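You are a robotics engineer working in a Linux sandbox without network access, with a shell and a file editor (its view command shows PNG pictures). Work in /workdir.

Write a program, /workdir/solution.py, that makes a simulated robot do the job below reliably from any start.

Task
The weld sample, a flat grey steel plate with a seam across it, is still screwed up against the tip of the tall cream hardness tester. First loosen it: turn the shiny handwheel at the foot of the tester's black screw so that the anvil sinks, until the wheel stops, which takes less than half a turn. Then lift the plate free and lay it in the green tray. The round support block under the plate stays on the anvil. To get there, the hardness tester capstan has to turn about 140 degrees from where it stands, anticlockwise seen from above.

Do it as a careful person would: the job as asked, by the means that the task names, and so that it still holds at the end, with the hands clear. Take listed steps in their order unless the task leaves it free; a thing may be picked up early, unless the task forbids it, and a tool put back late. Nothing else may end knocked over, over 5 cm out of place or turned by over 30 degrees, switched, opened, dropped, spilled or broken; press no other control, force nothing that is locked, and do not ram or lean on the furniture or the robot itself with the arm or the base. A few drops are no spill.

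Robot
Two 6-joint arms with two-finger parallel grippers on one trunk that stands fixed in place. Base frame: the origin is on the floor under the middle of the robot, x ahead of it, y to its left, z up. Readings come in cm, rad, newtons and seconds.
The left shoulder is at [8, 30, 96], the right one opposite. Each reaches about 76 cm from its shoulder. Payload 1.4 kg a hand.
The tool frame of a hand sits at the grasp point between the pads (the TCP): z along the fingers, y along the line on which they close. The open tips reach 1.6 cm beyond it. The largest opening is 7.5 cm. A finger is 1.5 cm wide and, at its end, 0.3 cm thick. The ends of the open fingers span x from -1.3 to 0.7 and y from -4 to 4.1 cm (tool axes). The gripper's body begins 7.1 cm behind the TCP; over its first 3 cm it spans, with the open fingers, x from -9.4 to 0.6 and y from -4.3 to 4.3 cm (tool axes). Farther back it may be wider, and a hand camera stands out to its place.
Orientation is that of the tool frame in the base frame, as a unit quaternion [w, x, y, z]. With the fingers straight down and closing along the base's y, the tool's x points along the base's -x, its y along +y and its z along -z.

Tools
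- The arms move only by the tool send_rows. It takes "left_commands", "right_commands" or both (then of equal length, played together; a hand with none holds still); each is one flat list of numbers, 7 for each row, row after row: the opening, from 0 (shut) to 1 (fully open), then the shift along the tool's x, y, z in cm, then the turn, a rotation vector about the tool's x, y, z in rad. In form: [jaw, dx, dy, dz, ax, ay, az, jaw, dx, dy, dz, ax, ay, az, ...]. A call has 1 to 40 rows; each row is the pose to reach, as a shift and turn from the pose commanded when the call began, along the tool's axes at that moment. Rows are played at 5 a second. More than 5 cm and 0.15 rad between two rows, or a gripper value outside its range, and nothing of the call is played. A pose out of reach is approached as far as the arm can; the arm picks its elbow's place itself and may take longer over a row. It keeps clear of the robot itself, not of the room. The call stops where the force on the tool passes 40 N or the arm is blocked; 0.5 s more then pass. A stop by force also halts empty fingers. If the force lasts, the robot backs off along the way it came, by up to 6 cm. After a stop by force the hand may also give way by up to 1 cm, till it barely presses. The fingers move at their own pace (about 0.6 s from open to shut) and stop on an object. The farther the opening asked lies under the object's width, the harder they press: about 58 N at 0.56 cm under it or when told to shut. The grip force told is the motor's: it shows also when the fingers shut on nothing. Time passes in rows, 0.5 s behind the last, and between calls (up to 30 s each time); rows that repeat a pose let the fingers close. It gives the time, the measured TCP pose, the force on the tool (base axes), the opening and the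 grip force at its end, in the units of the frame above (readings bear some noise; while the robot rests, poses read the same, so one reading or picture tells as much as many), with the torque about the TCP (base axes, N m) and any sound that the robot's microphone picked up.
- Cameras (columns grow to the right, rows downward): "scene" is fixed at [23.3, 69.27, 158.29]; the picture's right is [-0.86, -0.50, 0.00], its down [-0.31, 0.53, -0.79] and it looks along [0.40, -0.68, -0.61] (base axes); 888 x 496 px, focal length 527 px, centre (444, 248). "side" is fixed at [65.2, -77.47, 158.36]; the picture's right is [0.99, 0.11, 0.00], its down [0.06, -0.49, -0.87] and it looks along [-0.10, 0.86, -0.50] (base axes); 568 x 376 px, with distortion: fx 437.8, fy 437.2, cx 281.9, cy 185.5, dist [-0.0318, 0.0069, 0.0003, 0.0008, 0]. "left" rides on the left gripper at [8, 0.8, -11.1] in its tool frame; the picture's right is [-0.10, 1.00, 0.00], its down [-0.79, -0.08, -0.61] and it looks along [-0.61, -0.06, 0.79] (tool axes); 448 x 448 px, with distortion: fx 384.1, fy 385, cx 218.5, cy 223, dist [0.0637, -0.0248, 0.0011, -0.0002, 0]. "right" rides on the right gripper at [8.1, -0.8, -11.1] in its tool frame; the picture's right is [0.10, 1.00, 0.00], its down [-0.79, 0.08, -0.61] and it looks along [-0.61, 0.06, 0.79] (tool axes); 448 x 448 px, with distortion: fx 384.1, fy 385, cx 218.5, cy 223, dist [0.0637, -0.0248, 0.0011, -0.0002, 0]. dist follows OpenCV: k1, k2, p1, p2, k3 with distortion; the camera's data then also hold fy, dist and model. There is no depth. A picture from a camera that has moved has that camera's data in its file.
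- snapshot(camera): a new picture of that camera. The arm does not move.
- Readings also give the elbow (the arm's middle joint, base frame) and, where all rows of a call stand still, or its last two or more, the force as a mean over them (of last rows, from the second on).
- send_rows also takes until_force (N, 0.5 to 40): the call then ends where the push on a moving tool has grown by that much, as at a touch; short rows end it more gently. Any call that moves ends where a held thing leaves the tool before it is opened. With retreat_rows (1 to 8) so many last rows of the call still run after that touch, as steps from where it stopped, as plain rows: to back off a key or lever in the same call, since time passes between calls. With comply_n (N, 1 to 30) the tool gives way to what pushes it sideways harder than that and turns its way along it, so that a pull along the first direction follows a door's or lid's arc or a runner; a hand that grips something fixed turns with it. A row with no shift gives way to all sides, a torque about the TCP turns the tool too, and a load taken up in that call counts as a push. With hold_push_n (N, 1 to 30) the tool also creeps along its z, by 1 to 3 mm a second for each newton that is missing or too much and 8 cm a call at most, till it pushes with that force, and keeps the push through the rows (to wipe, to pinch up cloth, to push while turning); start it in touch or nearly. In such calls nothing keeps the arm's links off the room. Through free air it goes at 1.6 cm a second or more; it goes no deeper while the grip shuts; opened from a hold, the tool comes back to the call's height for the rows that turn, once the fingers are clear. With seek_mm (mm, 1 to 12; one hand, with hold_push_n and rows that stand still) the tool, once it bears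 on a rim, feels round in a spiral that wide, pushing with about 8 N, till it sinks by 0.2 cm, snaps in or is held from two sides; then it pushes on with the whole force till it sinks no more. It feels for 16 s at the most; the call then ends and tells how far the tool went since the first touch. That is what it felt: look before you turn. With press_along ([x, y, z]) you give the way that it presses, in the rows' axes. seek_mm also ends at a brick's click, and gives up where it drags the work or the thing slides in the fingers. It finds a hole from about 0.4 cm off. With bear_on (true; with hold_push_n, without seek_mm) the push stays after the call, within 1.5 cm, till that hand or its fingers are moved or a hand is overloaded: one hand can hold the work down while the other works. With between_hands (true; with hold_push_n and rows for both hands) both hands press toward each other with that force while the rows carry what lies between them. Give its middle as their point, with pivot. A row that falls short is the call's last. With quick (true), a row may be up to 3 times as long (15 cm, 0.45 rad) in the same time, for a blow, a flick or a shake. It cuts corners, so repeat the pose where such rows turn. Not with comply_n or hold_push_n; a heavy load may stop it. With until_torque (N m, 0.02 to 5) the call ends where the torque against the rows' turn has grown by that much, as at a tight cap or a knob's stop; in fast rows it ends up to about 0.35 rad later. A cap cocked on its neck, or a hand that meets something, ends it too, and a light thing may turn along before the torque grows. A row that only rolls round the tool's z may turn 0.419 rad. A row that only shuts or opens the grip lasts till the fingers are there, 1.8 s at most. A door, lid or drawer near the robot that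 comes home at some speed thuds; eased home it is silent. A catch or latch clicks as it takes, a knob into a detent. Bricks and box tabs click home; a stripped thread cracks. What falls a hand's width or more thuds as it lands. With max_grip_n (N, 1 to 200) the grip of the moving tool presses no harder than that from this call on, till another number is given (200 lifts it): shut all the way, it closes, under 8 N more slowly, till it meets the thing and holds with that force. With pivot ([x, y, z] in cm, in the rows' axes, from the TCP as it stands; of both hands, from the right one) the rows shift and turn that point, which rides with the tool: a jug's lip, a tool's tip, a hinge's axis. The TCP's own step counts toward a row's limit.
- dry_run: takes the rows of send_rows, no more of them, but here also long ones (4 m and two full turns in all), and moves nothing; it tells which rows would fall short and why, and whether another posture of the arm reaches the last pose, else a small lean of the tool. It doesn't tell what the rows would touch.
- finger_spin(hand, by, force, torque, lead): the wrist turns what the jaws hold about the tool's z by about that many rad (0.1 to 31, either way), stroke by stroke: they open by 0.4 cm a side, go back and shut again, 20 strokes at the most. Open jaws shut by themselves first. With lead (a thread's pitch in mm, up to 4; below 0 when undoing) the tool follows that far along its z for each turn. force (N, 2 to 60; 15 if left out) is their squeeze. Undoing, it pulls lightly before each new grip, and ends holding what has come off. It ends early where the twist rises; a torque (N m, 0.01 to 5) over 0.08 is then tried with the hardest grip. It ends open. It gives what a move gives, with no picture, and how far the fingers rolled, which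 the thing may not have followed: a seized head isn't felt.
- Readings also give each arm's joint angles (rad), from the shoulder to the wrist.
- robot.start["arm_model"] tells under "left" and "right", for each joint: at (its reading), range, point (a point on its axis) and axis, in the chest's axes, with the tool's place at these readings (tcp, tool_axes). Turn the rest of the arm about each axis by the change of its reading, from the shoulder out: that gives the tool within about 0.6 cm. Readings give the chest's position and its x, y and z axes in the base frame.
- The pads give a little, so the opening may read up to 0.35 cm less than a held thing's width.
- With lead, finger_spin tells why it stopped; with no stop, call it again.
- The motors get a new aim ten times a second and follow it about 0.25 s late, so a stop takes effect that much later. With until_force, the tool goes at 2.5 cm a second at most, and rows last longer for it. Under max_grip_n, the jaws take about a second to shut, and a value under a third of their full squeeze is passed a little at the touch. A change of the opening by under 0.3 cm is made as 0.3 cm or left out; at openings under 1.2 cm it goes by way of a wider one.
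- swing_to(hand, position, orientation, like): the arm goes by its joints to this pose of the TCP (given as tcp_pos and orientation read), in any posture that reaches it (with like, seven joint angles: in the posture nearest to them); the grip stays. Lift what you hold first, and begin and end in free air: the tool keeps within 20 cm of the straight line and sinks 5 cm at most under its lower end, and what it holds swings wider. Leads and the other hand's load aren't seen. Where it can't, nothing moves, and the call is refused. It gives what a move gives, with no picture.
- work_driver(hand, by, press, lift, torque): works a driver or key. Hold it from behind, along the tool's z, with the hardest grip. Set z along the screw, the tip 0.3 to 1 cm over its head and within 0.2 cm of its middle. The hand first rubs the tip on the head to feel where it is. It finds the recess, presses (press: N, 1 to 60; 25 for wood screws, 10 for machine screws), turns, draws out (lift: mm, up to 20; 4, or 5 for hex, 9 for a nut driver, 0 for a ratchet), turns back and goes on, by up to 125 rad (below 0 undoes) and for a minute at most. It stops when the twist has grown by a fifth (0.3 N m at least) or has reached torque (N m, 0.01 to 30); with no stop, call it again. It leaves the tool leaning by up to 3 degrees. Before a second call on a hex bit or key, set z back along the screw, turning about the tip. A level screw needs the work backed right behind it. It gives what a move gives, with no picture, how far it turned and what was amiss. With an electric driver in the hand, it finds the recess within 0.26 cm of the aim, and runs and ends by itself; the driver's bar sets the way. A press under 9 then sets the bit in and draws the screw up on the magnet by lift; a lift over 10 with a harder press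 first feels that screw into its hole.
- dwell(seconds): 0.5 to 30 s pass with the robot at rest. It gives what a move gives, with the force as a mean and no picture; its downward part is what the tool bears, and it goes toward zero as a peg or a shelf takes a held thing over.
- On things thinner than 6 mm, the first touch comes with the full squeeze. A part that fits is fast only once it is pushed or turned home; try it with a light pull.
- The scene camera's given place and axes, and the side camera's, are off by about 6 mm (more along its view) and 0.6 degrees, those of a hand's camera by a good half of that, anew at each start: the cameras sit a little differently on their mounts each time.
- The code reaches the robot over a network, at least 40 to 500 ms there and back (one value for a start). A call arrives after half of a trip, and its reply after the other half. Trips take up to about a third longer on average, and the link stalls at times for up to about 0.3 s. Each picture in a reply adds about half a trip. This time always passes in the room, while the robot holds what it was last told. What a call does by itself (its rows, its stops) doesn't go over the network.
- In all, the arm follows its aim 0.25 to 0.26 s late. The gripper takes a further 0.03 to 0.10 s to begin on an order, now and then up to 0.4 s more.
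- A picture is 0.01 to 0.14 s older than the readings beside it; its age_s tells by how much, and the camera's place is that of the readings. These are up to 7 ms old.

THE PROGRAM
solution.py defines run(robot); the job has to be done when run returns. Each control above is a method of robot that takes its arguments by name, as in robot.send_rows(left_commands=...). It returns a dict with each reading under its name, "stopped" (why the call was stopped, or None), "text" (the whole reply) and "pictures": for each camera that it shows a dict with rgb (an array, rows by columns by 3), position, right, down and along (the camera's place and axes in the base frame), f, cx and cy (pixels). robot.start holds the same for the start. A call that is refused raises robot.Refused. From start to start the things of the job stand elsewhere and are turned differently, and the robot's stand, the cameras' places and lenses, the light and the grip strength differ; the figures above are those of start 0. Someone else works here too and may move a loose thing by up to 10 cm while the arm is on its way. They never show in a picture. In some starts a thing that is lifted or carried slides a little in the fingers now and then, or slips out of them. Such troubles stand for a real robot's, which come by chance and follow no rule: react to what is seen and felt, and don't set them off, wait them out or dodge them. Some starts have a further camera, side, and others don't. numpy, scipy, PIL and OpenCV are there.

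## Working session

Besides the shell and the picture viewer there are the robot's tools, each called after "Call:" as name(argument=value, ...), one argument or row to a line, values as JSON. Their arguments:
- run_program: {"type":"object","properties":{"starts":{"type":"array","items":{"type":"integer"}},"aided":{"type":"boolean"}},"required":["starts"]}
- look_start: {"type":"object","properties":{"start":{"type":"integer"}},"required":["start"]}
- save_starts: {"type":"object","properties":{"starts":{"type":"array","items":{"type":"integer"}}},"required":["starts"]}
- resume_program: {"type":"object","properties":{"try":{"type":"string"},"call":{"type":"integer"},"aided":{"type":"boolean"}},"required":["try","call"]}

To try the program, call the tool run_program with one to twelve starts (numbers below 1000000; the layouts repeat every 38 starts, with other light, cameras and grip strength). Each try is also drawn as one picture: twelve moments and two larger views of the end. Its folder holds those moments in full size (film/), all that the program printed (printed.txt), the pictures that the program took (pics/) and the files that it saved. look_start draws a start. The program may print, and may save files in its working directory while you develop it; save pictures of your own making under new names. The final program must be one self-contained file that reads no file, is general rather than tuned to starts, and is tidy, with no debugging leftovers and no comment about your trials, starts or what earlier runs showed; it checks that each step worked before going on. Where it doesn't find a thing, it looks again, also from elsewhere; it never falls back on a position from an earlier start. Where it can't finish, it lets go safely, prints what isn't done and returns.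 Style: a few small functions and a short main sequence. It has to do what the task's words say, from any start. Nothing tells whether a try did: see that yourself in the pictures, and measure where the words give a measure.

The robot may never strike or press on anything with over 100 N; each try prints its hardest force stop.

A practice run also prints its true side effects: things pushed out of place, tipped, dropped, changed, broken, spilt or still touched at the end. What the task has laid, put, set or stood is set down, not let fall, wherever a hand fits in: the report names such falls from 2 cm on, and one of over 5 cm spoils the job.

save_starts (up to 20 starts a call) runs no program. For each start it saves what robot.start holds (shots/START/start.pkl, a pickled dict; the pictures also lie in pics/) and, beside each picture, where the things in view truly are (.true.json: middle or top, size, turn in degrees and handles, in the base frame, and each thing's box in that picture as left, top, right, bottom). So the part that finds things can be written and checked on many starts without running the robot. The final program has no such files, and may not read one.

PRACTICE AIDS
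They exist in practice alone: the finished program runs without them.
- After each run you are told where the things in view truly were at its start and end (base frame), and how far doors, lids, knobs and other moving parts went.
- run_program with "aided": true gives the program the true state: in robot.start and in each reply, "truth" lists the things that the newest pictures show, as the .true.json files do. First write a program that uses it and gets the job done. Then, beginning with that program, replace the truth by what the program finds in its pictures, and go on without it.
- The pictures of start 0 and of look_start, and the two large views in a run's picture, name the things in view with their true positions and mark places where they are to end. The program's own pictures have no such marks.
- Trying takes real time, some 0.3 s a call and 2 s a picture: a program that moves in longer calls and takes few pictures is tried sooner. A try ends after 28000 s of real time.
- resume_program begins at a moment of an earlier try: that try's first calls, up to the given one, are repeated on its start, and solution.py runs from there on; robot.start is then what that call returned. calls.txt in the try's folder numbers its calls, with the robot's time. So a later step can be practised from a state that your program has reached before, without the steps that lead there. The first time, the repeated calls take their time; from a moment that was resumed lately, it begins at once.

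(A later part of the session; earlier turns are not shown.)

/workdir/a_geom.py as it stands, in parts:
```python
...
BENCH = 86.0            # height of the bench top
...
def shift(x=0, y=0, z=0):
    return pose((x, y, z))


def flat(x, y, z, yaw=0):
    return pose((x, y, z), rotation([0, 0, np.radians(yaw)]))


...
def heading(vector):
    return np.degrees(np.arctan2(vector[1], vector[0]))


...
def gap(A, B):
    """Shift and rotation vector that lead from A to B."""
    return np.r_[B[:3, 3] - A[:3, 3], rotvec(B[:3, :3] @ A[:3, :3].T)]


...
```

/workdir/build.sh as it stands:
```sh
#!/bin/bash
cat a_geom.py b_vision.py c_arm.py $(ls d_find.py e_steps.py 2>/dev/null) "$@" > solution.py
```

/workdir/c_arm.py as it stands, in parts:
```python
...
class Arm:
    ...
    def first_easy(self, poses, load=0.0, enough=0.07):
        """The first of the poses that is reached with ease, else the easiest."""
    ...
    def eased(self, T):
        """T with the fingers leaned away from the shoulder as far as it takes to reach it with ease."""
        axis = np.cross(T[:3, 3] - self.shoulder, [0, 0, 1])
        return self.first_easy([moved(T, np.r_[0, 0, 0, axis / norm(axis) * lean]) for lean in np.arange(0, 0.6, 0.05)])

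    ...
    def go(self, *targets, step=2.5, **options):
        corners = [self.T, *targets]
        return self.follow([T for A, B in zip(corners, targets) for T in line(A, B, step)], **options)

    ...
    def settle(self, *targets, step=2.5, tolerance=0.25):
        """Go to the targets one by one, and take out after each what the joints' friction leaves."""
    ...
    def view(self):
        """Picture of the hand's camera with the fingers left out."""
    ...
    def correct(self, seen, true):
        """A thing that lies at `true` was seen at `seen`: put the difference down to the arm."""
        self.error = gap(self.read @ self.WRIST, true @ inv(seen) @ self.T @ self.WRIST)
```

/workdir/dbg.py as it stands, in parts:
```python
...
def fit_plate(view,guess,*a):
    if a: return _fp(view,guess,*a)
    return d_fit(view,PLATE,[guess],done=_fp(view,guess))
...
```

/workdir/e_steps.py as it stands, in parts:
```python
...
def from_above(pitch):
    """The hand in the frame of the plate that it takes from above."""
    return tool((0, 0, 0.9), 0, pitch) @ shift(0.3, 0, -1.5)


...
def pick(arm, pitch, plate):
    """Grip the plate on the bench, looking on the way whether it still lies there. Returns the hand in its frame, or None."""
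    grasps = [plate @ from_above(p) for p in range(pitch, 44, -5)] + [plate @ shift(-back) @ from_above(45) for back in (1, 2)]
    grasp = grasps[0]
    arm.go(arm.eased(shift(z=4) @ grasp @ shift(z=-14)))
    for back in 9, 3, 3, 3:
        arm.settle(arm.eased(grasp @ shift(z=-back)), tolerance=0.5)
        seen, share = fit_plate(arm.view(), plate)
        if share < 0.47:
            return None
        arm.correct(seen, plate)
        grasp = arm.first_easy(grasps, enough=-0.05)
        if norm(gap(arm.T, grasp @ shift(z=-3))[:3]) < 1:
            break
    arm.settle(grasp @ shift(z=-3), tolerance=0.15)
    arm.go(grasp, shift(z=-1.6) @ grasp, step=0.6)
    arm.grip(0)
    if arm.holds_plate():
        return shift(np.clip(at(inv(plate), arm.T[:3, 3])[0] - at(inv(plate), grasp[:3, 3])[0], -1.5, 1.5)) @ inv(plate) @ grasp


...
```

```bash
cd /workdir && cat dbg.py show.sh brief.sh
```

```text
import pickle,sys
np.set_printoptions(precision=1,suppress=True,linewidth=200)
LOG=[]
def ypr(R):
    e=Rotation.from_matrix(R[:3,:3]).as_euler('ZYZ',degrees=True);e[1]-=90;return e.round()
def draw(view,shape,T,k=1):
    im=view.rgb[...,::-1].copy();im[view.free==0]=im[view.free==0]//2+[40,0,0]
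    im=cv2.resize(im,None,fx=k,fy=k,interpolation=cv2.INTER_CUBIC)
    P,uv,n=shape.outline(view,T)
    for q in uv[view.sees(uv)]: cv2.circle(im,tuple(np.round(q*k+(k-1)/2).astype(int)),1,(0,0,255),-1)
    return im
def truth(r,name):
    for t in r.get('truth',[]):
        if t['name']==name: return t
def tell(r):
    o=[]
    for t in r.get('truth',[]):
        if t['name']=='weld sample': o+=['plate',t['centre'],t['yaw'],t['tilt']]
        if t['name']=='hardness tester capstan': o+=['peg',round(270-t['now'],1)]
        if t['name']=='tested tray': o+=['tray',t['centre'][:2],t['yaw']]
    print('    truth',*o)
class Spy:
    def __init__(s,robot): s.robot=robot;s.start=robot.start;s.Refused=robot.Refused;s.last=robot.start;s.n=0
    def send_rows(s,**k): s.n+=1;s.last=s.robot.send_rows(**k);s.rows=max(len(v) for n,v in k.items() if n.endswith('commands'))//7;return s.last
    def snapshot(s,**k): s.n+=1;s.shot=s.robot.snapshot(**k);return s.shot
def snap(robot,cam='scene'):
    r=robot.snapshot(camera=cam);tell(r);return r
_follow,_grip,_view,_fit,_correct=Arm.follow,Arm.grip,Arm.view,fit,Arm.correct
def d_follow(s,poses,*a,**k):
    ok=_follow(s,poses,*a,**k);r=s.robot.last;st=r['stopped'];g=gap(s.read,s.aim)
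    snd=[l[:60] for l in r['text'].split('\n') if not l.startswith(('left','right','chest','clock','truth','stop'))]
    if s.holds_plate():
        dq=s.inverse(s.aim,s.joints)[0]-s.inverse(s.read,s.joints)[0];u=s.sag(s.joints,1);snd+=['load %.1f'%(dq@u/(u@u))]
    if len(poses)<=2 and not st and not snd:
        if s.T[2,3]>117 and s.opening: print('  ~',*(gap(poses[-1],s.T)[1:3]*10).round().astype(int),end='')
        if len(poses)==1 or s.T[2,3]>117: return ok
    print(f"#{s.robot.n} {s.side[0]}{s.robot.rows}",s.T[:3,3],ypr(s.T),'e',gap(poses[-1],s.T)[:3],'lag %.1f'%norm(g[:3]),'F',np.array(r[s.side+'_ft_force']).round(),'w',s.width,'sl %.2f'%(s.joints[2]-.24),(st or '').replace('stopped in row','STOP').replace(' hand)',')')[:72],*snd)
    return ok
def d_grip(s,w,**k):
    if s.opening==0: snap(s.robot)
    _grip(s,w,**k);r=s.robot.last;print(f"#{s.robot.n} grip",w,s.width,r[s.side+'_gripper_force'],(r['stopped'] or '')[:80])
def d_view(s):
    v=_view(s);v.reply=s.robot.shot;v.n=s.robot.n;return v
_fp=fit_plate
def fit_plate(view,guess,*a):
    if a: return _fp(view,guess,*a)
    return d_fit(view,PLATE,[guess],done=_fp(view,guess))
def d_fit(view,shape,guesses,*a,done=None,**k):
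    if shape is PLATE and done is None: return _fit(view,shape,guesses,*a,**k)
    T,f=done or _fit(view,shape,guesses,*a,**k);m=shift(*shape.middle);g=gap(guesses[0]@m,T@m);n=getattr(view,'n',0)
    print(f'#{n} fit %.2f'%f,g[:3],np.degrees(g[3:]))
    cv2.imwrite(f'fit{n:03d}.png',draw(view,shape,T))
    if hasattr(view,'reply'):
        LOG.append(dict(n=n,reply=view.reply,cam=view.T,free=np.packbits(view.free),guesses=guesses,T=T,share=f,parts=len(shape.parts)));pickle.dump(LOG,open('log.pkl','wb'))
    return T,f
Arm.follow,Arm.grip,Arm.view,fit=d_follow,d_grip,d_view,d_fit

_peg,_find,_plan,_edge,_run=peg_contrast,find,plan,spot_edge,run
def peg_contrast(view,T,A):
    c=_peg(view,T,A);print('  view',A[c.argmax()],'%.2f'%c.max());return c
_rw=read_wheel
def read_wheel(left,*a):
    r=_rw(left,*a);t=truth(left.robot.shot,'hardness tester capstan');print('PEG',r,'true',t and round(270-t['now'],1));return r
ROBOT=[]
def find(name,spot,enough,*views):
    last=[]
    def sp(v):
        T,sh=spot(v);last[:]=[v]
        if 'edge' in name: print('edge',np.array(T),'%.2f'%sh);return T,sh
        if name=='plate' or sh<=enough:
            print('  spot',name,getattr(v,'n',''),'%.2f'%sh,T is not None and T[:2,3],T is not None and round(heading(T[:,0])))
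            if T is not None and name=='plate': cv2.imwrite(f'spot{getattr(v,"n",ROBOT[0].n):03d}.png',draw(v,PLATE,T))
        if name=='plate' and hasattr(v,'reply'):
            LOG.append(dict(n=v.n,reply=v.reply,cam=v.T,free=np.packbits(v.free),guesses=[],T=T,share=sh,parts=0));pickle.dump(LOG,open('log.pkl','wb'))
        return T,sh
    T=_find(name,sp,enough,*views)
    if 'edge' not in name: print('FOUND',name,T[:2,3],round(heading(T[:,0])),end='');tell(getattr(last[0],'reply',ROBOT[0].shot))
    return T
def plan(*a):
    r=_plan(*a)
    if r.arm: print('PLAN %.0f'%r.cost,r.arm.side,r.pitch,r.plate[:2,3],round(heading(r.plate[:,0])))
    return r
_match=match_tray
def match_tray(view,tray):
    if not hasattr(view,'n') or sys._getframe(1).f_code.co_name=='<genexpr>': return _match(view,tray)
    T,o=_match(view,tray);print('#%d match %.2f'%(view.n,o),(inv(tray)@T)[:2,3],round(heading((inv(tray)@T)[:,0]),1),end='');tell(view.reply)
    im=draw(view,TRAY,T);im[green(view)>0,1]+=25;cv2.imwrite(f'fit{view.n:03d}.png',im)
    LOG.append(dict(n=view.n,reply=view.reply,cam=view.T,free=np.packbits(view.free),guesses=[tray],T=T,share=o,parts=2));pickle.dump(LOG,open('log.pkl','wb'))
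    return T,o
_sight=sight_tray
def sight_tray(robot,arm,held,tray):
    A=arm.T;r=_sight(robot,arm,held,tray);g=gap(A,arm.T);print('sight',r[1],g[:3],np.degrees(g[3:]))
    v=View(robot.shot['pictures'][arm.side]) if arm.side in robot.shot['pictures'] else None
    if v: v.T=arm.T@arm.mount;cv2.imwrite(f'sight{robot.n:03d}.png',draw(v,TRAY,r[0]))
    return r
def run(robot):
    robot=Spy(robot);ROBOT.append(robot)
    try: _run(robot)
    finally: snap(robot)
    print(' '*3000)
#!/bin/bash
sed -e 's/stopped in row/STOP/' -e 's/([a-z]* hand): //' -e 's/(the readings.*//' -e 's/plate \[7[27].0, [0-9]*.0, 11[89].[0-9]\] -\?180.0 0//' -e 's/peg 270.0 pl/pl/' -e 's/  */ /g' -e 's/\[ /[/g' -e 's/\. / /g' -e 's/\.\]/]/g' runs/$1/printed.txt | cut -c1-${2:-150}
#!/bin/bash
# brief.sh run : only the decisive lines after the wheel phase
./show.sh $1 ${2:-130} | sed -n '/^FOUND tray/,$p' | grep -vE '^#[0-9]+ [lr][0-9]+ .*sl [0-9.-]+ $|grip (7.5|6.35)|^FOUND tray|grip 0 [0-9.]+ [0-9]\.[0-9] |^#[0-9]+ [lr][12] .*load|^ truth *$' | sed -e 's/ F \[[^]]*\]//' -e 's/; the comm.*//' -e 's/the held thing left the tool/LOST/' -e 's/ tray \[.*//' -e 's/ truth peg [0-9.]*$//'
```

```bash
cd /workdir && cp e_steps.py e_steps_v5.py && python3 - <<'EOF'
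s=open('e_steps.py').read()
old=s[s.index("    grasps = [plate @ from_above(p) for p in range(pitch, 44, -5)]"):s.index("        if norm(gap(arm.T, grasp @ shift(z=-3))[:3]) < 1:")]
new='''    hands = [from_above(p) for p in range(pitch, 44, -5)] + [shift(-back) @ from_above(45) for back in (1, 2)]
    grasp = plate @ hands[0]
    arm.go(arm.eased(shift(z=4) @ grasp @ shift(z=-14)))
    for back in 9, 3, 3, 3:
        arm.settle(arm.eased(grasp @ shift(z=-back)), tolerance=0.5)
        seen, share = fit_plate(arm.view(), plate)
        if share < 0.47:
            return None
        if norm(gap(seen, plate) * [1, 1, 0, 0, 0, 30]) > 5:
            plate = flat(*seen[:2, 3], BENCH, heading(seen[:, 0]))
        arm.correct(seen, plate)
        grasp = arm.first_easy([plate @ hand for hand in hands], enough=-0.05)
'''
s=s.replace(old,new)
open('e_steps.py','w').write(s)
EOF
./build.sh dbg.py && python3 -c "import solution"; sed -n '/^def pick/,/^def sight_tray/p' e_steps.py
```

```text
def picking_cost(arm, pitch, plate):
    """Cost of reaching the plate's middle, or else its near end."""
    return min(cost + 100 * max(0, 0.15 - arm.margin(plate @ shift(-back, 0, 2) @ from_above(pitch))) for cost, back in ((0, 0), (30, 3)))


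def plan(arms, places, goal):
    """The easiest way to the goal from any of these places of the plate, each with its own cost."""
    ways = [Way(np.inf, None, None, None)]
    for arm, pitch in product(arms, (60, 55, 50, 45)):
        laying = plan_laying(arm, from_above(pitch), goal)[0] + 0.3 * (60 - pitch)
        if laying < 60:
            ways += [Way(cost + picking_cost(arm, pitch, plate) + laying, arm, pitch, plate) for cost, plate in places]
    return min(ways, key=lambda way: way.cost)


def level_at(left, place):
    """The left hand with the plate at a place on the bench, its fingers as level as the laden wrist allows."""
    return left.first_easy([place @ tool((-0.8, 0, 0.4), 0, pitch) for pitch in range(-4, 30, 3)], PLATE_WEIGHT)


def resting_place(arms, tester, edge, tray):
    """A free place on the bench, on the way to the tray and so near the edge that the camera under level fingers hangs beside it."""
    sides, places = at(inv(tester) @ tray, TRAY.parts[0].corners)[:, 1], []
    for y, yaw in product(range(-34, 9, 2), (0, 15)):
        place, room = tester @ flat(5.2 - edge, y, BENCH, yaw), y - sides.max()
        if room > 10:
            hand = level_at(arms[0], place)
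            if arms[0].margin(hand, PLATE_WEIGHT) > 0:
                places.append((-25 * hand[2, 2] + 0.4 * max(0, 18 - room) - 0.05 * y + 0.1 * yaw, place))
    way = plan(arms, places, tray)
    if way.cost > 100:
        raise Unfinished('no hand can bring the plate to the tray')
    return way.plate


def ease(A, B, rows):
    return [moved(A, gap(A, B) * (1 - np.cos(np.pi * k / rows)) / 2) for k in range(1, rows + 1)]


def grip_on_anvil(left, tester):
    """Take the plate by its long sides, as near its middle as the arm reaches. Returns how far the middle lies ahead.

    Fingers that point upward reach farther. They have little room beside the plate, so they go in by short steps.
    """
    def level(x):
        return pose(at(tester, [x, 0, grasp[2, 3]]), grasp[:3, :3])

    grasps = [tester @ tool((x, 0, 119.2), 0, pitch) @ shift(z=-1.5) for x, pitch in zip(
        (-1.5, -2, -2.5, -3, -3, -3.5, -3.5, -4, -4.5), (-12, -12, -12, -12, -17, -17, -22, -22, -22))]
    grasp = grasps[0]
    for least_width in 5.8, 5.8, 5.5:
        for x in -16, -12.5:
            left.settle(level(x), tolerance=0.5)
            align(left, tester_shape(SINK), tester)
            grasp = left.first_easy(grasps, enough=0.04)
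        left.settle(*map(level, (-12, -11.5, -11, -10.5, -10, -9.3, -8.5, -7.5, -6.3)), grasp, step=1)
        if norm(gap(left.T, grasp)[:3]) < 1:
            left.grip(0)
            if left.holds_plate() and left.width > least_width:
                return -2.2 - at(inv(tester), left.T[:3, 3])[0]
            left.grip(FULL_OPENING)
        left.leave(level(-16))
    raise Unfinished('the plate could not be gripped')


def take_out(left, tester, place):
    """Draw the plate out and set it down on the bench, in one move, as the wrist cannot bear it at rest.

    A hand that stays high stands on a plate that hangs down, or on its camera: it tries again from farther in, then out.
    Returns where the plate lies, or None if it slipped out on the way.
    """
    reach = grip_on_anvil(left, tester)
    way = [left.T] * 2 + ease(left.T, shift(-15, 0, 0.3) @ left.T, 11)
    for inward, outward in (0, 0), (4, 0), (0, 2):
        down = level_at(left, shift(-outward) @ place)
        way += ease(way[-1], shift(inward, 0, 12) @ down, 13) + ease(shift(inward, 0, 12) @ down, down, 10) + [down] * 4
        left.follow(way, [3.5, 7] + [8.5] * (len(way) - 6) + [6, 3, 0, 0])
        if not left.holds_plate() or left.T[2, 3] < BENCH + 5:
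            break
        way = [left.T] * 2
    plate = flat(*left.T[:2, 3], BENCH, heading(left.T[:, 1]) - 90) @ shift(reach) if left.holds_plate() else None
    left.grip(FULL_OPENING)
    rise = max(0, BENCH + 15 - left.T[2, 3])
    left.leave(shift(-2, 0, rise / 3) @ left.T, shift(-7, 0, rise) @ left.T)
    left.park()
    return plate


def pick(arm, pitch, plate):
    """Grip the plate on the bench, looking on the way whether it still lies there. Returns the hand in its frame, or None."""
    hands = [from_above(p) for p in range(pitch, 44, -5)] + [shift(-back) @ from_above(45) for back in (1, 2)]
    grasp = plate @ hands[0]
    arm.go(arm.eased(shift(z=4) @ grasp @ shift(z=-14)))
    for back in 9, 3, 3, 3:
        arm.settle(arm.eased(grasp @ shift(z=-back)), tolerance=0.5)
        seen, share = fit_plate(arm.view(), plate)
        if share < 0.47:
            return None
        if norm(gap(seen, plate) * [1, 1, 0, 0, 0, 30]) > 5:
            plate = flat(*seen[:2, 3], BENCH, heading(seen[:, 0]))
        arm.correct(seen, plate)
        grasp = arm.first_easy([plate @ hand for hand in hands], enough=-0.05)
        if norm(gap(arm.T, grasp @ shift(z=-3))[:3]) < 1:
            break
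    arm.settle(grasp @ shift(z=-3), tolerance=0.15)
    arm.go(grasp, shift(z=-1.6) @ grasp, step=0.6)
    arm.grip(0)
    if arm.holds_plate():
        return shift(np.clip(at(inv(plate), arm.T[:3, 3])[0] - at(inv(plate), grasp[:3, 3])[0], -1.5, 1.5)) @ inv(plate) @ grasp


def sight_tray(robot, arm, hand, tray):
```

Call:
run_program(
  starts=[50,52,39,0,53,54,55,56],
  aided=true,
)

```text
start 50: the program ran to its end; ended at 305 s after 170 calls; force stops 1, the hardest at 40 N; side effects: none; picture: runs/030_start50/film.png
truly, at the start (base frame, cm): hardness tester capstan middle [79.1, 20.1, 100.2], turned to 140.4 degrees (shut 0.0, open 1260.0); weld sample middle [77.0, 20.0, 119.2], turned -180.0 degrees; tested tray inside top [61.9, -14.8, 86.4], turned 179.0 degrees; spring plunger middle [61.2, -31.6, 87.8], turned -90.0 degrees; red plunger pin middle [61.2, -31.6, 90.4], slid to -0.0 (shut 0.0, open 1.8); spring plunger middle [61.2, -24.6, 87.8], turned -90.0 degrees; blue plunger pin middle [61.2, -24.6, 90.4], slid to -0.0 (shut 0.0, open 1.8); spring plunger middle [61.2, -38.6, 87.8], turned -90.0 degrees; yellow plunger pin middle [61.2, -38.6, 90.4], slid to -0.0 (shut 0.0, open 1.8); tested tray middle [61.9, -14.8, 89.0], turned 179.0 degrees; rubber test block middle [61.2, -57.0, 87.2], turned -90.0 degrees; hardness test block middle [69.7, -5.6, 87.5], turned -90.0 degrees; rubber test block middle [61.2, -64.5, 87.2], turned -90.0 degrees
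truly, at the end (base frame, cm): hardness tester capstan middle [79.2, 19.9, 100.2], turned to -0.0 degrees (shut 0.0, open 1260.0); weld sample middle [62.3, -15.2, 87.2], turned 178.0 degrees; tested tray inside top [61.9, -14.9, 86.4], turned 179.0 degrees; yellow plunger pin middle [61.2, -38.6, 90.4], slid to -0.0 (shut 0.0, open 1.8); red plunger pin middle [61.2, -31.6, 90.4], slid to -0.0 (shut 0.0, open 1.8); spring plunger middle [61.2, -38.6, 87.8], turned -90.0 degrees; spring plunger middle [61.2, -31.6, 87.8], turned -90.0 degrees; blue plunger pin middle [61.2, -24.6, 90.4], slid to -0.0 (shut 0.0, open 1.8); spring plunger middle [61.2, -24.6, 87.8], turned -90.0 degrees; rubber test block middle [61.2, -57.0, 87.2], turned -90.0 degrees; tested tray middle [61.9, -14.9, 89.0], turned 179.0 degrees; rubber test block middle [61.2, -64.5, 87.2], turned -90.0 degrees
truly, parts that move: hardness tester capstan turns from 0 (shut) to 1260 (open) degrees: 140.4 at the start, -0 to 140.4 on the way, -0 at the end; red plunger pin slides from 0 (shut) to 18 (open) mm: -0 at the start, -0 to -0 on the way, -0 at the end; blue plunger pin slides from 0 (shut) to 18 (open) mm: -0 at the start, -0 to -0 on the way, -0 at the end; yellow plunger pin slides from 0 (shut) to 18 (open) mm: -0 at the start, -0 to -0 on the way, -0 at the end; hardness tester power button slides from 0 (shut) to 3 (open) mm: -0 at the start, -0 to -0 on the way, -0 at the end; hardness tester anvil slides from 0 (shut) to 35 (open) mm: 3.9 at the start, -0 to 3.9 on the way, -0 at the end; hardness tester indenter slides from 0 (shut) to 6 (open) mm: -0 at the start, -0 to -0 on the way, -0 at the end; hardness tester start button slides from 0 (shut) to 3 (open) mm: -0 at the start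, -0 to -0 on the way, -0 at the end

start 52: the program ran to its end; ended at 150 s after 90 calls; force stops 0; side effects: none; picture: runs/030_start52/film.png
truly, at the start (base frame, cm): hardness tester capstan middle [79.1, 20.1, 100.2], turned to 140.4 degrees (shut 0.0, open 1260.0); weld sample middle [77.0, 20.0, 119.2], turned -180.0 degrees; tested tray inside top [61.9, -20.2, 86.4], turned 179.0 degrees; spring plunger middle [61.2, -30.0, 87.8], turned -90.0 degrees; blue plunger pin middle [61.2, -30.0, 90.4], slid to -0.0 (shut 0.0, open 1.8); spring plunger middle [61.2, -37.0, 87.8], turned -90.0 degrees; red plunger pin middle [61.2, -37.0, 90.4], slid to -0.0 (shut 0.0, open 1.8); tested tray middle [61.9, -20.2, 89.0], turned 179.0 degrees; spring plunger middle [61.2, -44.0, 87.8], turned -90.0 degrees; hardness test block middle [69.7, -11.0, 87.5], turned -90.0 degrees; hardness test block middle [78.2, -11.0, 87.5], turned -90.0 degrees
truly, at the end (base frame, cm): hardness tester capstan middle [79.2, 19.9, 100.2], turned to -0.0 degrees (shut 0.0, open 1260.0); weld sample middle [61.8, -20.0, 87.2], turned -178.0 degrees; tested tray inside top [62.0, -20.3, 86.4], turned 179.0 degrees; red plunger pin middle [61.2, -37.0, 90.4], slid to -0.0 (shut 0.0, open 1.8); blue plunger pin middle [61.2, -30.0, 90.4], slid to -0.0 (shut 0.0, open 1.8); yellow plunger pin middle [61.2, -44.0, 90.4], slid to -0.0 (shut 0.0, open 1.8); spring plunger middle [61.2, -37.0, 87.8], turned -90.0 degrees; spring plunger middle [61.2, -30.0, 87.8], turned -90.0 degrees; spring plunger middle [61.2, -44.0, 87.8], turned -90.0 degrees; tested tray middle [62.0, -20.3, 89.0], turned 179.0 degrees; rubber test block middle [61.2, -57.0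, 87.2], turned -90.0 degrees; rubber test block middle [61.2, -64.5, 87.2], turned -90.0 degrees
truly, parts that move: hardness tester capstan turns from 0 (shut) to 1260 (open) degrees: 140.4 at the start, -0 to 140.4 on the way, -0 at the end; blue plunger pin slides from 0 (shut) to 18 (open) mm: -0 at the start, -0 to -0 on the way, -0 at the end; red plunger pin slides from 0 (shut) to 18 (open) mm: -0 at the start, -0 to -0 on the way, -0 at the end; hardness tester anvil slides from 0 (shut) to 35 (open) mm: 3.9 at the start, -0 to 3.9 on the way, -0 at the end; hardness tester power button slides from 0 (shut) to 3 (open) mm: -0 at the start, -0 to -0 on the way, -0 at the end; hardness tester indenter slides from 0 (shut) to 6 (open) mm: -0 at the start, -0 to -0 on the way, -0 at the end; hardness tester start button slides from 0 (shut) to 3 (open) mm: -0 at the start, -0 to -0 on the way, -0 at the end; yellow plunger pin slides from 0 (shut) to 18 (open) mm: -0 at the start, -0 to -0 on the way, -0 at the end

start 39: the program ran to its end; ended at 246 s after 125 calls; force stops 0; side effects: none; picture: runs/030_start39/film.png
truly, at the start (base frame, cm): hardness tester capstan middle [74.1, 5.1, 100.2], turned to 140.4 degrees (shut 0.0, open 1260.0); weld sample middle [72.0, 5.0, 119.2], turned -180.0 degrees; tested tray inside top [56.9, -39.2, 86.4], turned 179.0 degrees; tested tray middle [56.9, -39.2, 89.0], turned 179.0 degrees; hardness test block middle [64.7, -30.0, 87.5], turned -90.0 degrees; spring plunger middle [56.2, -49.0, 87.8], turned -90.0 degrees; blue plunger pin middle [56.2, -49.0, 90.4], slid to -0.0 (shut 0.0, open 1.8); spring plunger middle [56.2, -56.0, 87.8], turned -90.0 degrees; red plunger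 pin middle [56.2, -56.0, 90.4], slid to -0.0 (shut 0.0, open 1.8); hardness test block middle [73.2, -30.0, 87.5], turned -90.0 degrees; spring plunger middle [56.2, -63.0, 87.8], turned -90.0 degrees; yellow plunger pin middle [56.2, -63.0, 90.4], slid to -0.0 (shut 0.0, open 1.8)
truly, at the end (base frame, cm): hardness tester capstan middle [74.2, 4.9, 100.2], turned to -0.0 degrees (shut 0.0, open 1260.0); weld sample middle [57.0, -38.9, 87.2], turned 177.0 degrees; tested tray inside top [56.9, -39.2, 86.4], turned 179.0 degrees; tested tray middle [56.9, -39.2, 89.0], turned 179.0 degrees; blue plunger pin middle [56.2, -49.0, 90.4], slid to -0.0 (shut 0.0, open 1.8); spring plunger middle [56.2, -49.0, 87.8], turned -90.0 degrees; red plunger pin middle [56.2, -56.0, 90.4], slid to -0.0 (shut 0.0, open 1.8); spring plunger middle [56.2, -56.0, 87.8], turned -90.0 degrees; hardness test block middle [64.7, -30.0, 87.5], turned -90.0 degrees; yellow plunger pin middle [56.2, -63.0, 90.4], slid to -0.0 (shut 0.0, open 1.8); spring plunger middle [56.2, -63.0, 87.8], turned -90.0 degrees; hardness test block middle [73.2, -30.0, 87.5], turned -90.0 degrees
truly, parts that move: hardness tester capstan turns from 0 (shut) to 1260 (open) degrees: 140.4 at the start, -0 to 140.4 on the way, -0 at the end; blue plunger pin slides from 0 (shut) to 18 (open) mm: -0 at the start, -0 to -0 on the way, -0 at the end; red plunger pin slides from 0 (shut) to 18 (open) mm: -0 at the start, -0 to -0 on the way, -0 at the end; yellow plunger pin slides from 0 (shut) to 18 (open) mm: -0 at the start, -0 to -0 on the way, -0 at the end; hardness tester anvil slides from 0 (shut) to 35 (open) mm: 3.9 at the start, -0 to 3.9 on the way, -0 at the end; hardness tester power button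 slides from 0 (shut) to 3 (open) mm: -0 at the start, -0 to -0 on the way, -0 at the end; hardness tester start button slides from 0 (shut) to 3 (open) mm: -0 at the start, -0 to -0 on the way, -0 at the end; hardness tester indenter slides from 0 (shut) to 6 (open) mm: -0 at the start, -0 to -0 on the way, -0 at the end

start 0: the program ran to its end; ended at 153 s after 94 calls; force stops 1, the hardest at 40 N; side effects: none; picture: runs/030_start0/film.png
truly, at the start (base frame, cm): hardness tester capstan middle [79.1, 20.1, 100.2], turned to 140.4 degrees (shut 0.0, open 1260.0); weld sample middle [77.0, 20.0, 119.2], turned -180.0 degrees; tested tray inside top [59.8, -6.0, 86.4], turned -23.0 degrees; spring plunger middle [65.8, -33.0, 87.8], turned -90.0 degrees; yellow plunger pin middle [65.8, -33.0, 90.4], slid to -0.0 (shut 0.0, open 1.8); spring plunger middle [65.8, -26.0, 87.8], turned -90.0 degrees; red plunger pin middle [65.8, -26.0, 90.4], slid to -0.0 (shut 0.0, open 1.8); spring plunger middle [65.8, -19.0, 87.8], turned -90.0 degrees; blue plunger pin middle [65.8, -19.0, 90.4], slid to -0.0 (shut 0.0, open 1.8); tested tray middle [59.8, -6.0, 89.0], turned -23.0 degrees; rubber test block middle [61.2, -57.0, 87.2], turned -90.0 degrees; rubber test block middle [61.2, -64.5, 87.2], turned -90.0 degrees; hardness tester anvil middle [79.2, 20.0, 108.3], slid to 0.39 (shut 0.0, open 3.5)
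truly, at the end (base frame, cm): hardness tester capstan middle [79.2, 19.9, 100.2], turned to -0.0 degrees (shut 0.0, open 1260.0); weld sample middle [60.5, -6.1, 87.2], turned 157.0 degrees; tested tray inside top [59.8, -6.0, 86.4], turned -24.0 degrees; yellow plunger pin middle [65.8, -33.0, 90.4], slid to -0.0 (shut 0.0, open 1.8); spring plunger middle [65.8, -33.0, 87.8], turned -90.0 degrees; red plunger pin middle [65.8, -26.0, 90.4], slid to -0.0 (shut 0.0, open 1.8); spring plunger middle [65.8, -26.0, 87.8], turned -90.0 degrees; rubber test block middle [61.2, -57.0, 87.2], turned -90.0 degrees; blue plunger pin middle [65.8, -19.0, 90.4], slid to -0.0 (shut 0.0, open 1.8); spring plunger middle [65.8, -19.0, 87.8], turned -90.0 degrees; rubber test block middle [61.2, -64.5, 87.2], turned -90.0 degrees; tested tray middle [59.8, -6.0, 89.0], turned -24.0 degrees
truly, parts that move: hardness tester capstan turns from 0 (shut) to 1260 (open) degrees: 140.4 at the start, -0 to 140.4 on the way, -0 at the end; yellow plunger pin slides from 0 (shut) to 18 (open) mm: -0 at the start, -0 to -0 on the way, -0 at the end; red plunger pin slides from 0 (shut) to 18 (open) mm: -0 at the start, -0 to -0 on the way, -0 at the end; blue plunger pin slides from 0 (shut) to 18 (open) mm: -0 at the start, -0 to -0 on the way, -0 at the end; hardness tester anvil slides from 0 (shut) to 35 (open) mm: 3.9 at the start, -0 to 3.9 on the way, -0 at the end; hardness tester indenter slides from 0 (shut) to 6 (open) mm: -0 at the start, -0 to -0 on the way, -0 at the end; hardness tester power button slides from 0 (shut) to 3 (open) mm: -0 at the start, -0 to -0 on the way, -0 at the end; hardness tester start button slides from 0 (shut) to 3 (open) mm: -0 at the start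, -0 to -0 on the way, -0 at the end

start 53: the program ran to its end; ended at 202 s after 119 calls; force stops 0; side effects: none; picture: runs/030_start53/film.png
truly, at the start (base frame, cm): hardness tester capstan middle [79.1, 20.1, 100.2], turned to 140.4 degrees (shut 0.0, open 1260.0); weld sample middle [77.0, 20.0, 119.2], turned -180.0 degrees; tested tray inside top [61.9, -20.1, 86.4], turned 179.0 degrees; spring plunger middle [61.2, -29.9, 87.8], turned -90.0 degrees; blue plunger pin middle [61.2, -29.9, 90.4], slid to -0.0 (shut 0.0, open 1.8); spring plunger middle [61.2, -36.9, 87.8], turned -90.0 degrees; red plunger pin middle [61.2, -36.9, 90.4], slid to -0.0 (shut 0.0, open 1.8); tested tray middle [61.9, -20.1, 89.0], turned 179.0 degrees; spring plunger middle [61.2, -43.9, 87.8], turned -90.0 degrees; yellow plunger pin middle [61.2, -43.9, 90.4], slid to -0.0 (shut 0.0, open 1.8); hardness test block middle [69.7, -10.9, 87.5], turned -90.0 degrees; hardness test block middle [78.2, -10.9, 87.5], turned -90.0 degrees
truly, at the end (base frame, cm): hardness tester capstan middle [79.2, 19.9, 100.2], turned to -0.0 degrees (shut 0.0, open 1260.0); weld sample middle [62.6, -20.0, 87.2], turned 179.0 degrees; tested tray inside top [61.9, -20.1, 86.4], turned 179.0 degrees; red plunger pin middle [61.2, -36.9, 90.4], slid to -0.0 (shut 0.0, open 1.8); blue plunger pin middle [61.2, -29.9, 90.4], slid to -0.0 (shut 0.0, open 1.8); yellow plunger pin middle [61.2, -43.9, 90.4], slid to -0.0 (shut 0.0, open 1.8); spring plunger middle [61.2, -36.9, 87.8], turned -90.0 degrees; spring plunger middle [61.2, -29.9, 87.8], turned -90.0 degrees; spring plunger middle [61.2, -43.9, 87.8], turned -90.0 degrees; tested tray middle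 [61.9, -20.1, 89.0], turned 179.0 degrees; rubber test block middle [61.2, -57.0, 87.2], turned -90.0 degrees; rubber test block middle [61.2, -64.5, 87.2], turned -90.0 degrees
truly, parts that move: hardness tester capstan turns from 0 (shut) to 1260 (open) degrees: 140.4 at the start, -0 to 140.4 on the way, -0 at the end; blue plunger pin slides from 0 (shut) to 18 (open) mm: -0 at the start, -0 to -0 on the way, -0 at the end; red plunger pin slides from 0 (shut) to 18 (open) mm: -0 at the start, -0 to -0 on the way, -0 at the end; yellow plunger pin slides from 0 (shut) to 18 (open) mm: -0 at the start, -0 to -0 on the way, -0 at the end; hardness tester anvil slides from 0 (shut) to 35 (open) mm: 3.9 at the start, -0 to 3.9 on the way, -0 at the end; hardness tester indenter slides from 0 (shut) to 6 (open) mm: -0 at the start, -0 to -0 on the way, -0 at the end; hardness tester power button slides from 0 (shut) to 3 (open) mm: -0 at the start, -0 to -0 on the way, -0 at the end; hardness tester start button slides from 0 (shut) to 3 (open) mm: -0 at the start, -0 to -0 on the way, -0 at the end

start 54: the program ran to its end; ended at 149 s after 87 calls; force stops 1, the hardest at 40 N; side effects: none; picture: runs/030_start54/film.png
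truly, at the start (base frame, cm): hardness tester capstan middle [74.1, 5.1, 100.2], turned to 140.4 degrees (shut 0.0, open 1260.0); weld sample middle [72.0, 5.0, 119.2], turned -180.0 degrees; tested tray inside top [56.9, -29.0, 86.4], turned 179.0 degrees; tested tray middle [56.9, -29.0, 89.0], turned 179.0 degrees; spring plunger middle [56.2, -38.8, 87.8], turned -90.0 degrees; blue plunger pin middle [56.2, -38.8, 90.4], slid to -0.0 (shut 0.0, open 1.8); spring plunger middle [56.2, -45.8, 87.8], turned -90.0 degrees; red plunger pin middle [56.2, -45.8, 90.4], slid to -0.0 (shut 0.0, open 1.8); hardness test block middle [64.7, -19.8, 87.5], turned -90.0 degrees; spring plunger middle [56.2, -52.8, 87.8], turned -90.0 degrees; yellow plunger pin middle [56.2, -52.8, 90.4], slid to -0.0 (shut 0.0, open 1.8); hardness test block middle [73.2, -19.8, 87.5], turned -90.0 degrees
truly, at the end (base frame, cm): hardness tester capstan middle [74.2, 4.9, 100.2], turned to -0.0 degrees (shut 0.0, open 1260.0); weld sample middle [57.0, -29.2, 87.2], turned 175.0 degrees; tested tray inside top [56.9, -29.0, 86.4], turned 179.0 degrees; blue plunger pin middle [56.2, -38.8, 90.4], slid to -0.0 (shut 0.0, open 1.8); spring plunger middle [56.2, -38.8, 87.8], turned -90.0 degrees; red plunger pin middle [56.2, -45.8, 90.4], slid to -0.0 (shut 0.0, open 1.8); tested tray middle [56.9, -29.0, 89.0], turned 179.0 degrees; spring plunger middle [56.2, -45.8, 87.8], turned -90.0 degrees; yellow plunger pin middle [56.2, -52.8, 90.4], slid to -0.0 (shut 0.0, open 1.8); spring plunger middle [56.2, -52.8, 87.8], turned -90.0 degrees; hardness test block middle [64.7, -19.8, 87.5], turned -90.0 degrees
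truly, parts that move: hardness tester capstan turns from 0 (shut) to 1260 (open) degrees: 140.4 at the start, -0 to 140.4 on the way, -0 at the end; blue plunger pin slides from 0 (shut) to 18 (open) mm: -0 at the start, -0 to -0 on the way, -0 at the end; red plunger pin slides from 0 (shut) to 18 (open) mm: -0 at the start, -0 to -0 on the way, -0 at the end; yellow plunger pin slides from 0 (shut) to 18 (open) mm: -0 at the start, -0 to -0 on the way, -0 at the end; hardness tester anvil slides from 0 (shut) to 35 (open) mm: 3.9 at the start, -0 to 3.9 on the way, -0 at the end; hardness tester power button slides from 0 (shut) to 3 (open) mm: -0 at the start, -0 to -0 on the way, -0 at the end; hardness tester start button slides from 0 (shut) to 3 (open) mm: -0 at the start, -0 to -0 on the way, -0 at the end; hardness tester indenter slides from 0 (shut) to 6 (open) mm: -0 at the start, -0 to -0 on the way, -0 at the end

start 55: the program ran to its end; ended at 149 s after 91 calls; force stops 0; side effects: none; picture: runs/030_start55/film.png
truly, at the start (base frame, cm): hardness tester capstan middle [79.1, 20.1, 100.2], turned to 140.4 degrees (shut 0.0, open 1260.0); weld sample middle [77.0, 20.0, 119.2], turned -180.0 degrees; tested tray inside top [61.9, -23.4, 86.4], turned 179.0 degrees; spring plunger middle [61.2, -33.2, 87.8], turned -90.0 degrees; blue plunger pin middle [61.2, -33.2, 90.4], slid to -0.0 (shut 0.0, open 1.8); tested tray middle [61.9, -23.4, 89.0], turned 179.0 degrees; spring plunger middle [61.2, -40.2, 87.8], turned -90.0 degrees; red plunger pin middle [61.2, -40.2, 90.4], slid to -0.0 (shut 0.0, open 1.8); spring plunger middle [61.2, -47.2, 87.8], turned -90.0 degrees; yellow plunger pin middle [61.2, -47.2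, 90.4], slid to -0.0 (shut 0.0, open 1.8); hardness test block middle [69.7, -14.2, 87.5], turned -90.0 degrees; rubber test block middle [61.2, -57.0, 87.2], turned -90.0 degrees; rubber test block middle [61.2, -64.5, 87.2], turned -90.0 degrees; hardness test block middle [78.2, -14.2, 87.5], turned -90.0 degrees
truly, at the end (base frame, cm): hardness tester capstan middle [79.2, 19.9, 100.2], turned to -0.0 degrees (shut 0.0, open 1260.0); weld sample middle [62.4, -23.8, 87.2], turned -180.0 degrees; tested tray inside top [61.9, -23.6, 86.4], turned 180.0 degrees; blue plunger pin middle [61.2, -33.2, 90.4], slid to -0.0 (shut 0.0, open 1.8); red plunger pin middle [61.2, -40.2, 90.4], slid to -0.0 (shut 0.0, open 1.8); spring plunger middle [61.2, -33.2, 87.8], turned -90.0 degrees; spring plunger middle [61.2, -40.2, 87.8], turned -90.0 degrees; yellow plunger pin middle [61.2, -47.2, 90.4], slid to -0.0 (shut 0.0, open 1.8); spring plunger middle [61.2, -47.2, 87.8], turned -90.0 degrees; tested tray middle [61.9, -23.6, 89.0], turned 180.0 degrees; rubber test block middle [61.2, -57.0, 87.2], turned -90.0 degrees; rubber test block middle [61.2, -64.5, 87.2], turned -90.0 degrees
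truly, parts that move: hardness tester capstan turns from 0 (shut) to 1260 (open) degrees: 140.4 at the start, -0 to 140.4 on the way, -0 at the end; blue plunger pin slides from 0 (shut) to 18 (open) mm: -0 at the start, -0 to -0 on the way, -0 at the end; red plunger pin slides from 0 (shut) to 18 (open) mm: -0 at the start, -0 to -0 on the way, -0 at the end; yellow plunger pin slides from 0 (shut) to 18 (open) mm: -0 at the start, -0 to -0 on the way, -0 at the end; hardness tester anvil slides from 0 (shut) to 35 (open) mm: 3.9 at the start, -0 to 3.9 on the way, -0 at the end; hardness tester power button slides from 0 (shut) to 3 (open) mm: -0 at the start, -0 to -0 on the way, -0 at the end; hardness tester start button slides from 0 (shut) to 3 (open) mm: -0 at the start, -0 to -0 on the way, -0 at the end; hardness tester indenter slides from 0 (shut) to 6 (open) mm: -0 at the start, -0 to -0 on the way, -0 at the end

start 56: the program ran to its end; ended at 181 s after 93 calls; force stops 0; side effects: none; picture: runs/030_start56/film.png
truly, at the start (base frame, cm): hardness tester capstan middle [74.1, 5.1, 100.2], turned to 140.4 degrees (shut 0.0, open 1260.0); weld sample middle [72.0, 5.0, 119.2], turned -180.0 degrees; tested tray inside top [53.5, -24.2, 86.4], turned 179.0 degrees; spring plunger middle [52.8, -34.0, 87.8], turned -90.0 degrees; blue plunger pin middle [52.8, -34.0, 90.4], slid to -0.0 (shut 0.0, open 1.8); tested tray middle [53.5, -24.2, 89.0], turned 179.0 degrees; spring plunger middle [52.8, -41.0, 87.8], turned -90.0 degrees; red plunger pin middle [52.8, -41.0, 90.4], slid to -0.0 (shut 0.0, open 1.8); spring plunger middle [52.8, -48.0, 87.8], turned -90.0 degrees; yellow plunger pin middle [52.8, -48.0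, 90.4], slid to -0.0 (shut 0.0, open 1.8); hardness test block middle [61.3, -15.0, 87.5], turned -90.0 degrees; hardness test block middle [69.8, -15.0, 87.5], turned -90.0 degrees
truly, at the end (base frame, cm): hardness tester capstan middle [74.2, 4.9, 100.2], turned to -0.0 degrees (shut 0.0, open 1260.0); weld sample middle [53.9, -24.0, 87.2], turned 178.0 degrees; tested tray inside top [53.5, -24.2, 86.4], turned 179.0 degrees; blue plunger pin middle [52.8, -34.0, 90.4], slid to -0.0 (shut 0.0, open 1.8); red plunger pin middle [52.8, -41.0, 90.4], slid to -0.0 (shut 0.0, open 1.8); spring plunger middle [52.8, -34.0, 87.8], turned -90.0 degrees; spring plunger middle [52.8, -41.0, 87.8], turned -90.0 degrees; yellow plunger pin middle [52.8, -48.0, 90.4], slid to -0.0 (shut 0.0, open 1.8); spring plunger middle [52.8, -48.0, 87.8], turned -90.0 degrees; tested tray middle [53.5, -24.2, 89.0], turned 179.0 degrees
truly, parts that move: hardness tester capstan turns from 0 (shut) to 1260 (open) degrees: 140.4 at the start, -0 to 140.4 on the way, -0 at the end; blue plunger pin slides from 0 (shut) to 18 (open) mm: -0 at the start, -0 to -0 on the way, -0 at the end; red plunger pin slides from 0 (shut) to 18 (open) mm: -0 at the start, -0 to -0 on the way, -0 at the end; yellow plunger pin slides from 0 (shut) to 18 (open) mm: -0 at the start, -0 to -0 on the way, -0 at the end; hardness tester anvil slides from 0 (shut) to 35 (open) mm: 3.9 at the start, -0 to 3.9 on the way, -0 at the end; hardness tester power button slides from 0 (shut) to 3 (open) mm: -0 at the start, -0 to -0 on the way, -0 at the end; hardness tester indenter slides from 0 (shut) to 6 (open) mm: -0 at the start, -0 to -0 on the way, -0 at the end; hardness tester start button slides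 from 0 (shut) to 3 (open) mm: -0 at the start, -0 to -0 on the way, -0 at the end
```

```bash
cd /workdir; ./brief.sh 030_start50 140
```

```text
PLAN 5 right 50 [56.1 3.1] 0
#36 fit 0.56 [-1.8 1.7 0.7] [1.2 -1.4 5 ]
 ~ 1 2#38 fit 0.69 [-0.4 0.2 -0.1] [0.7 2.5 0.9]
 ~ 0 2 ~ 2 1 ~ -2 1 ~ 4 1 ~ -1 1 ~ 1 0 ~ 1 0 ~ 1 0 ~ 2 0 ~ 0 3 ~ -2 -2 ~ 1 -3 ~ -2 1#52 grip 0 5.91 59.7 
 truth plate [58.5, 1.7, 86.9] -180.0 2
PLAN 4 right 45 [58.3 2.8] 0
#63 fit 0.83 [1.1 -0.2 0.5] [-1.2 -1.9 0.7]
#67 fit 0.76 [-0.2 -0 0 ] [-0.4 -0.5 -0.4]
#73 grip 0 5.97 60.4 
#74 r23 [59.2 3.3 104.7] [5 29 11] e [6.2 16.9 6.5] lag 0.0 w 0.0 sl 0.57 STOP 13 (right): LOST; the com
 truth plate [59.6, 2.0, 86.8] -174.0 0
#76 grip 0 0.0 46.0 
 truth plate [59.6, 2.0, 86.8] -174.0 0
#82 match 0.96 [-0 -0.3] -0.0 truth plate [59.6, 2.0, 86.8] -174.0 0
 spot plate 89 0.86 [60.9 2.9] 8
FOUND plate [60.9 2.9] 8 truth plate [59.6, 2.0, 86.8] -174.0 0
PLAN 12 right 45 [60.9 2.9] 8
#95 fit 0.47 [0.7 5.4 0.6] [2 -0.4 -0.8]
 spot plate 104 0.59 [62.9 9.3] 7
FOUND plate [62.9 9.3] 7 truth plate [61.3, 8.2, 86.8] -175.0 0
PLAN 30 left 45 [62.9 9.3] 7
PLAN 7 right 50 [56.1 5.1] 15
PLAN 3 left 50 [62.9 9.3] 7
#109 fit 0.88 [-0.5 -0 -1.4] [2.4 3.4 -2.9]
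#112 fit 0.69 [-0 -0.7 -0 ] [0 -0 -0.4]
#118 grip 0 5.97 59.8 
#119 l36 [55.1 4.9 88.4] [15 49 -0] e [-0 0.1 1.3] lag 2.2 w 5.97 sl 0.79 load -1.1
 truth plate [54.7, 3.4, 86.9] -167.0 1
#126 l1 [56.7 4.6 92.6] [13 44 -5] e [1.6 -0.3 3.2] lag 0.0 w 3.8 sl 0.72 STOP 1 (left): LOST
 truth plate [54.3, 3.7, 86.8] -167.0 0
 spot plate 137 0.85 [55.6 4.6] 14
FOUND plate [55.6 4.6] 14 truth plate [54.3, 3.7, 86.8] -167.0 0
PLAN 3 right 50 [55.6 4.6] 14
#143 fit 0.79 [-0.5 0.1 0.3] [-1 -2.6 -0.8]
#145 fit 0.80 [0.3 -0.2 0.1] [-0.3 -0.3 -0.4]
#151 grip 0 5.97 60.2 
#152 r24 [53.3 -13.9 98.3] [-4 44 -1] e [0.2 -0.2 0.1] lag 6.1 w 5.97 sl 1.36 load 7.2
#153 match 0.96 [2.2 0.1] 6.6 truth plate [52.4, -13.9, 96.5] 176.0 6
sight True [-2.2 0.8 -0.4] [-0.1 -0.5 -0.5]
#154 r27 [61.1 -14.1 88.5] [-3 49 -1] e [0.3 -0.1 0.9] lag 2.0 w 5.97 sl 0.95 load -1.0
 truth plate [62.5, -15.0, 87.2] 177.0 1
 truth plate [62.3, -15.1, 87.2] 177.0 0
#167 match 0.86 [-0.8 0 ] 2.1 truth plate [62.3, -15.2, 87.2] 178.0 0
 truth plate [62.3, -15.2, 87.2] 178.0 0
 
```

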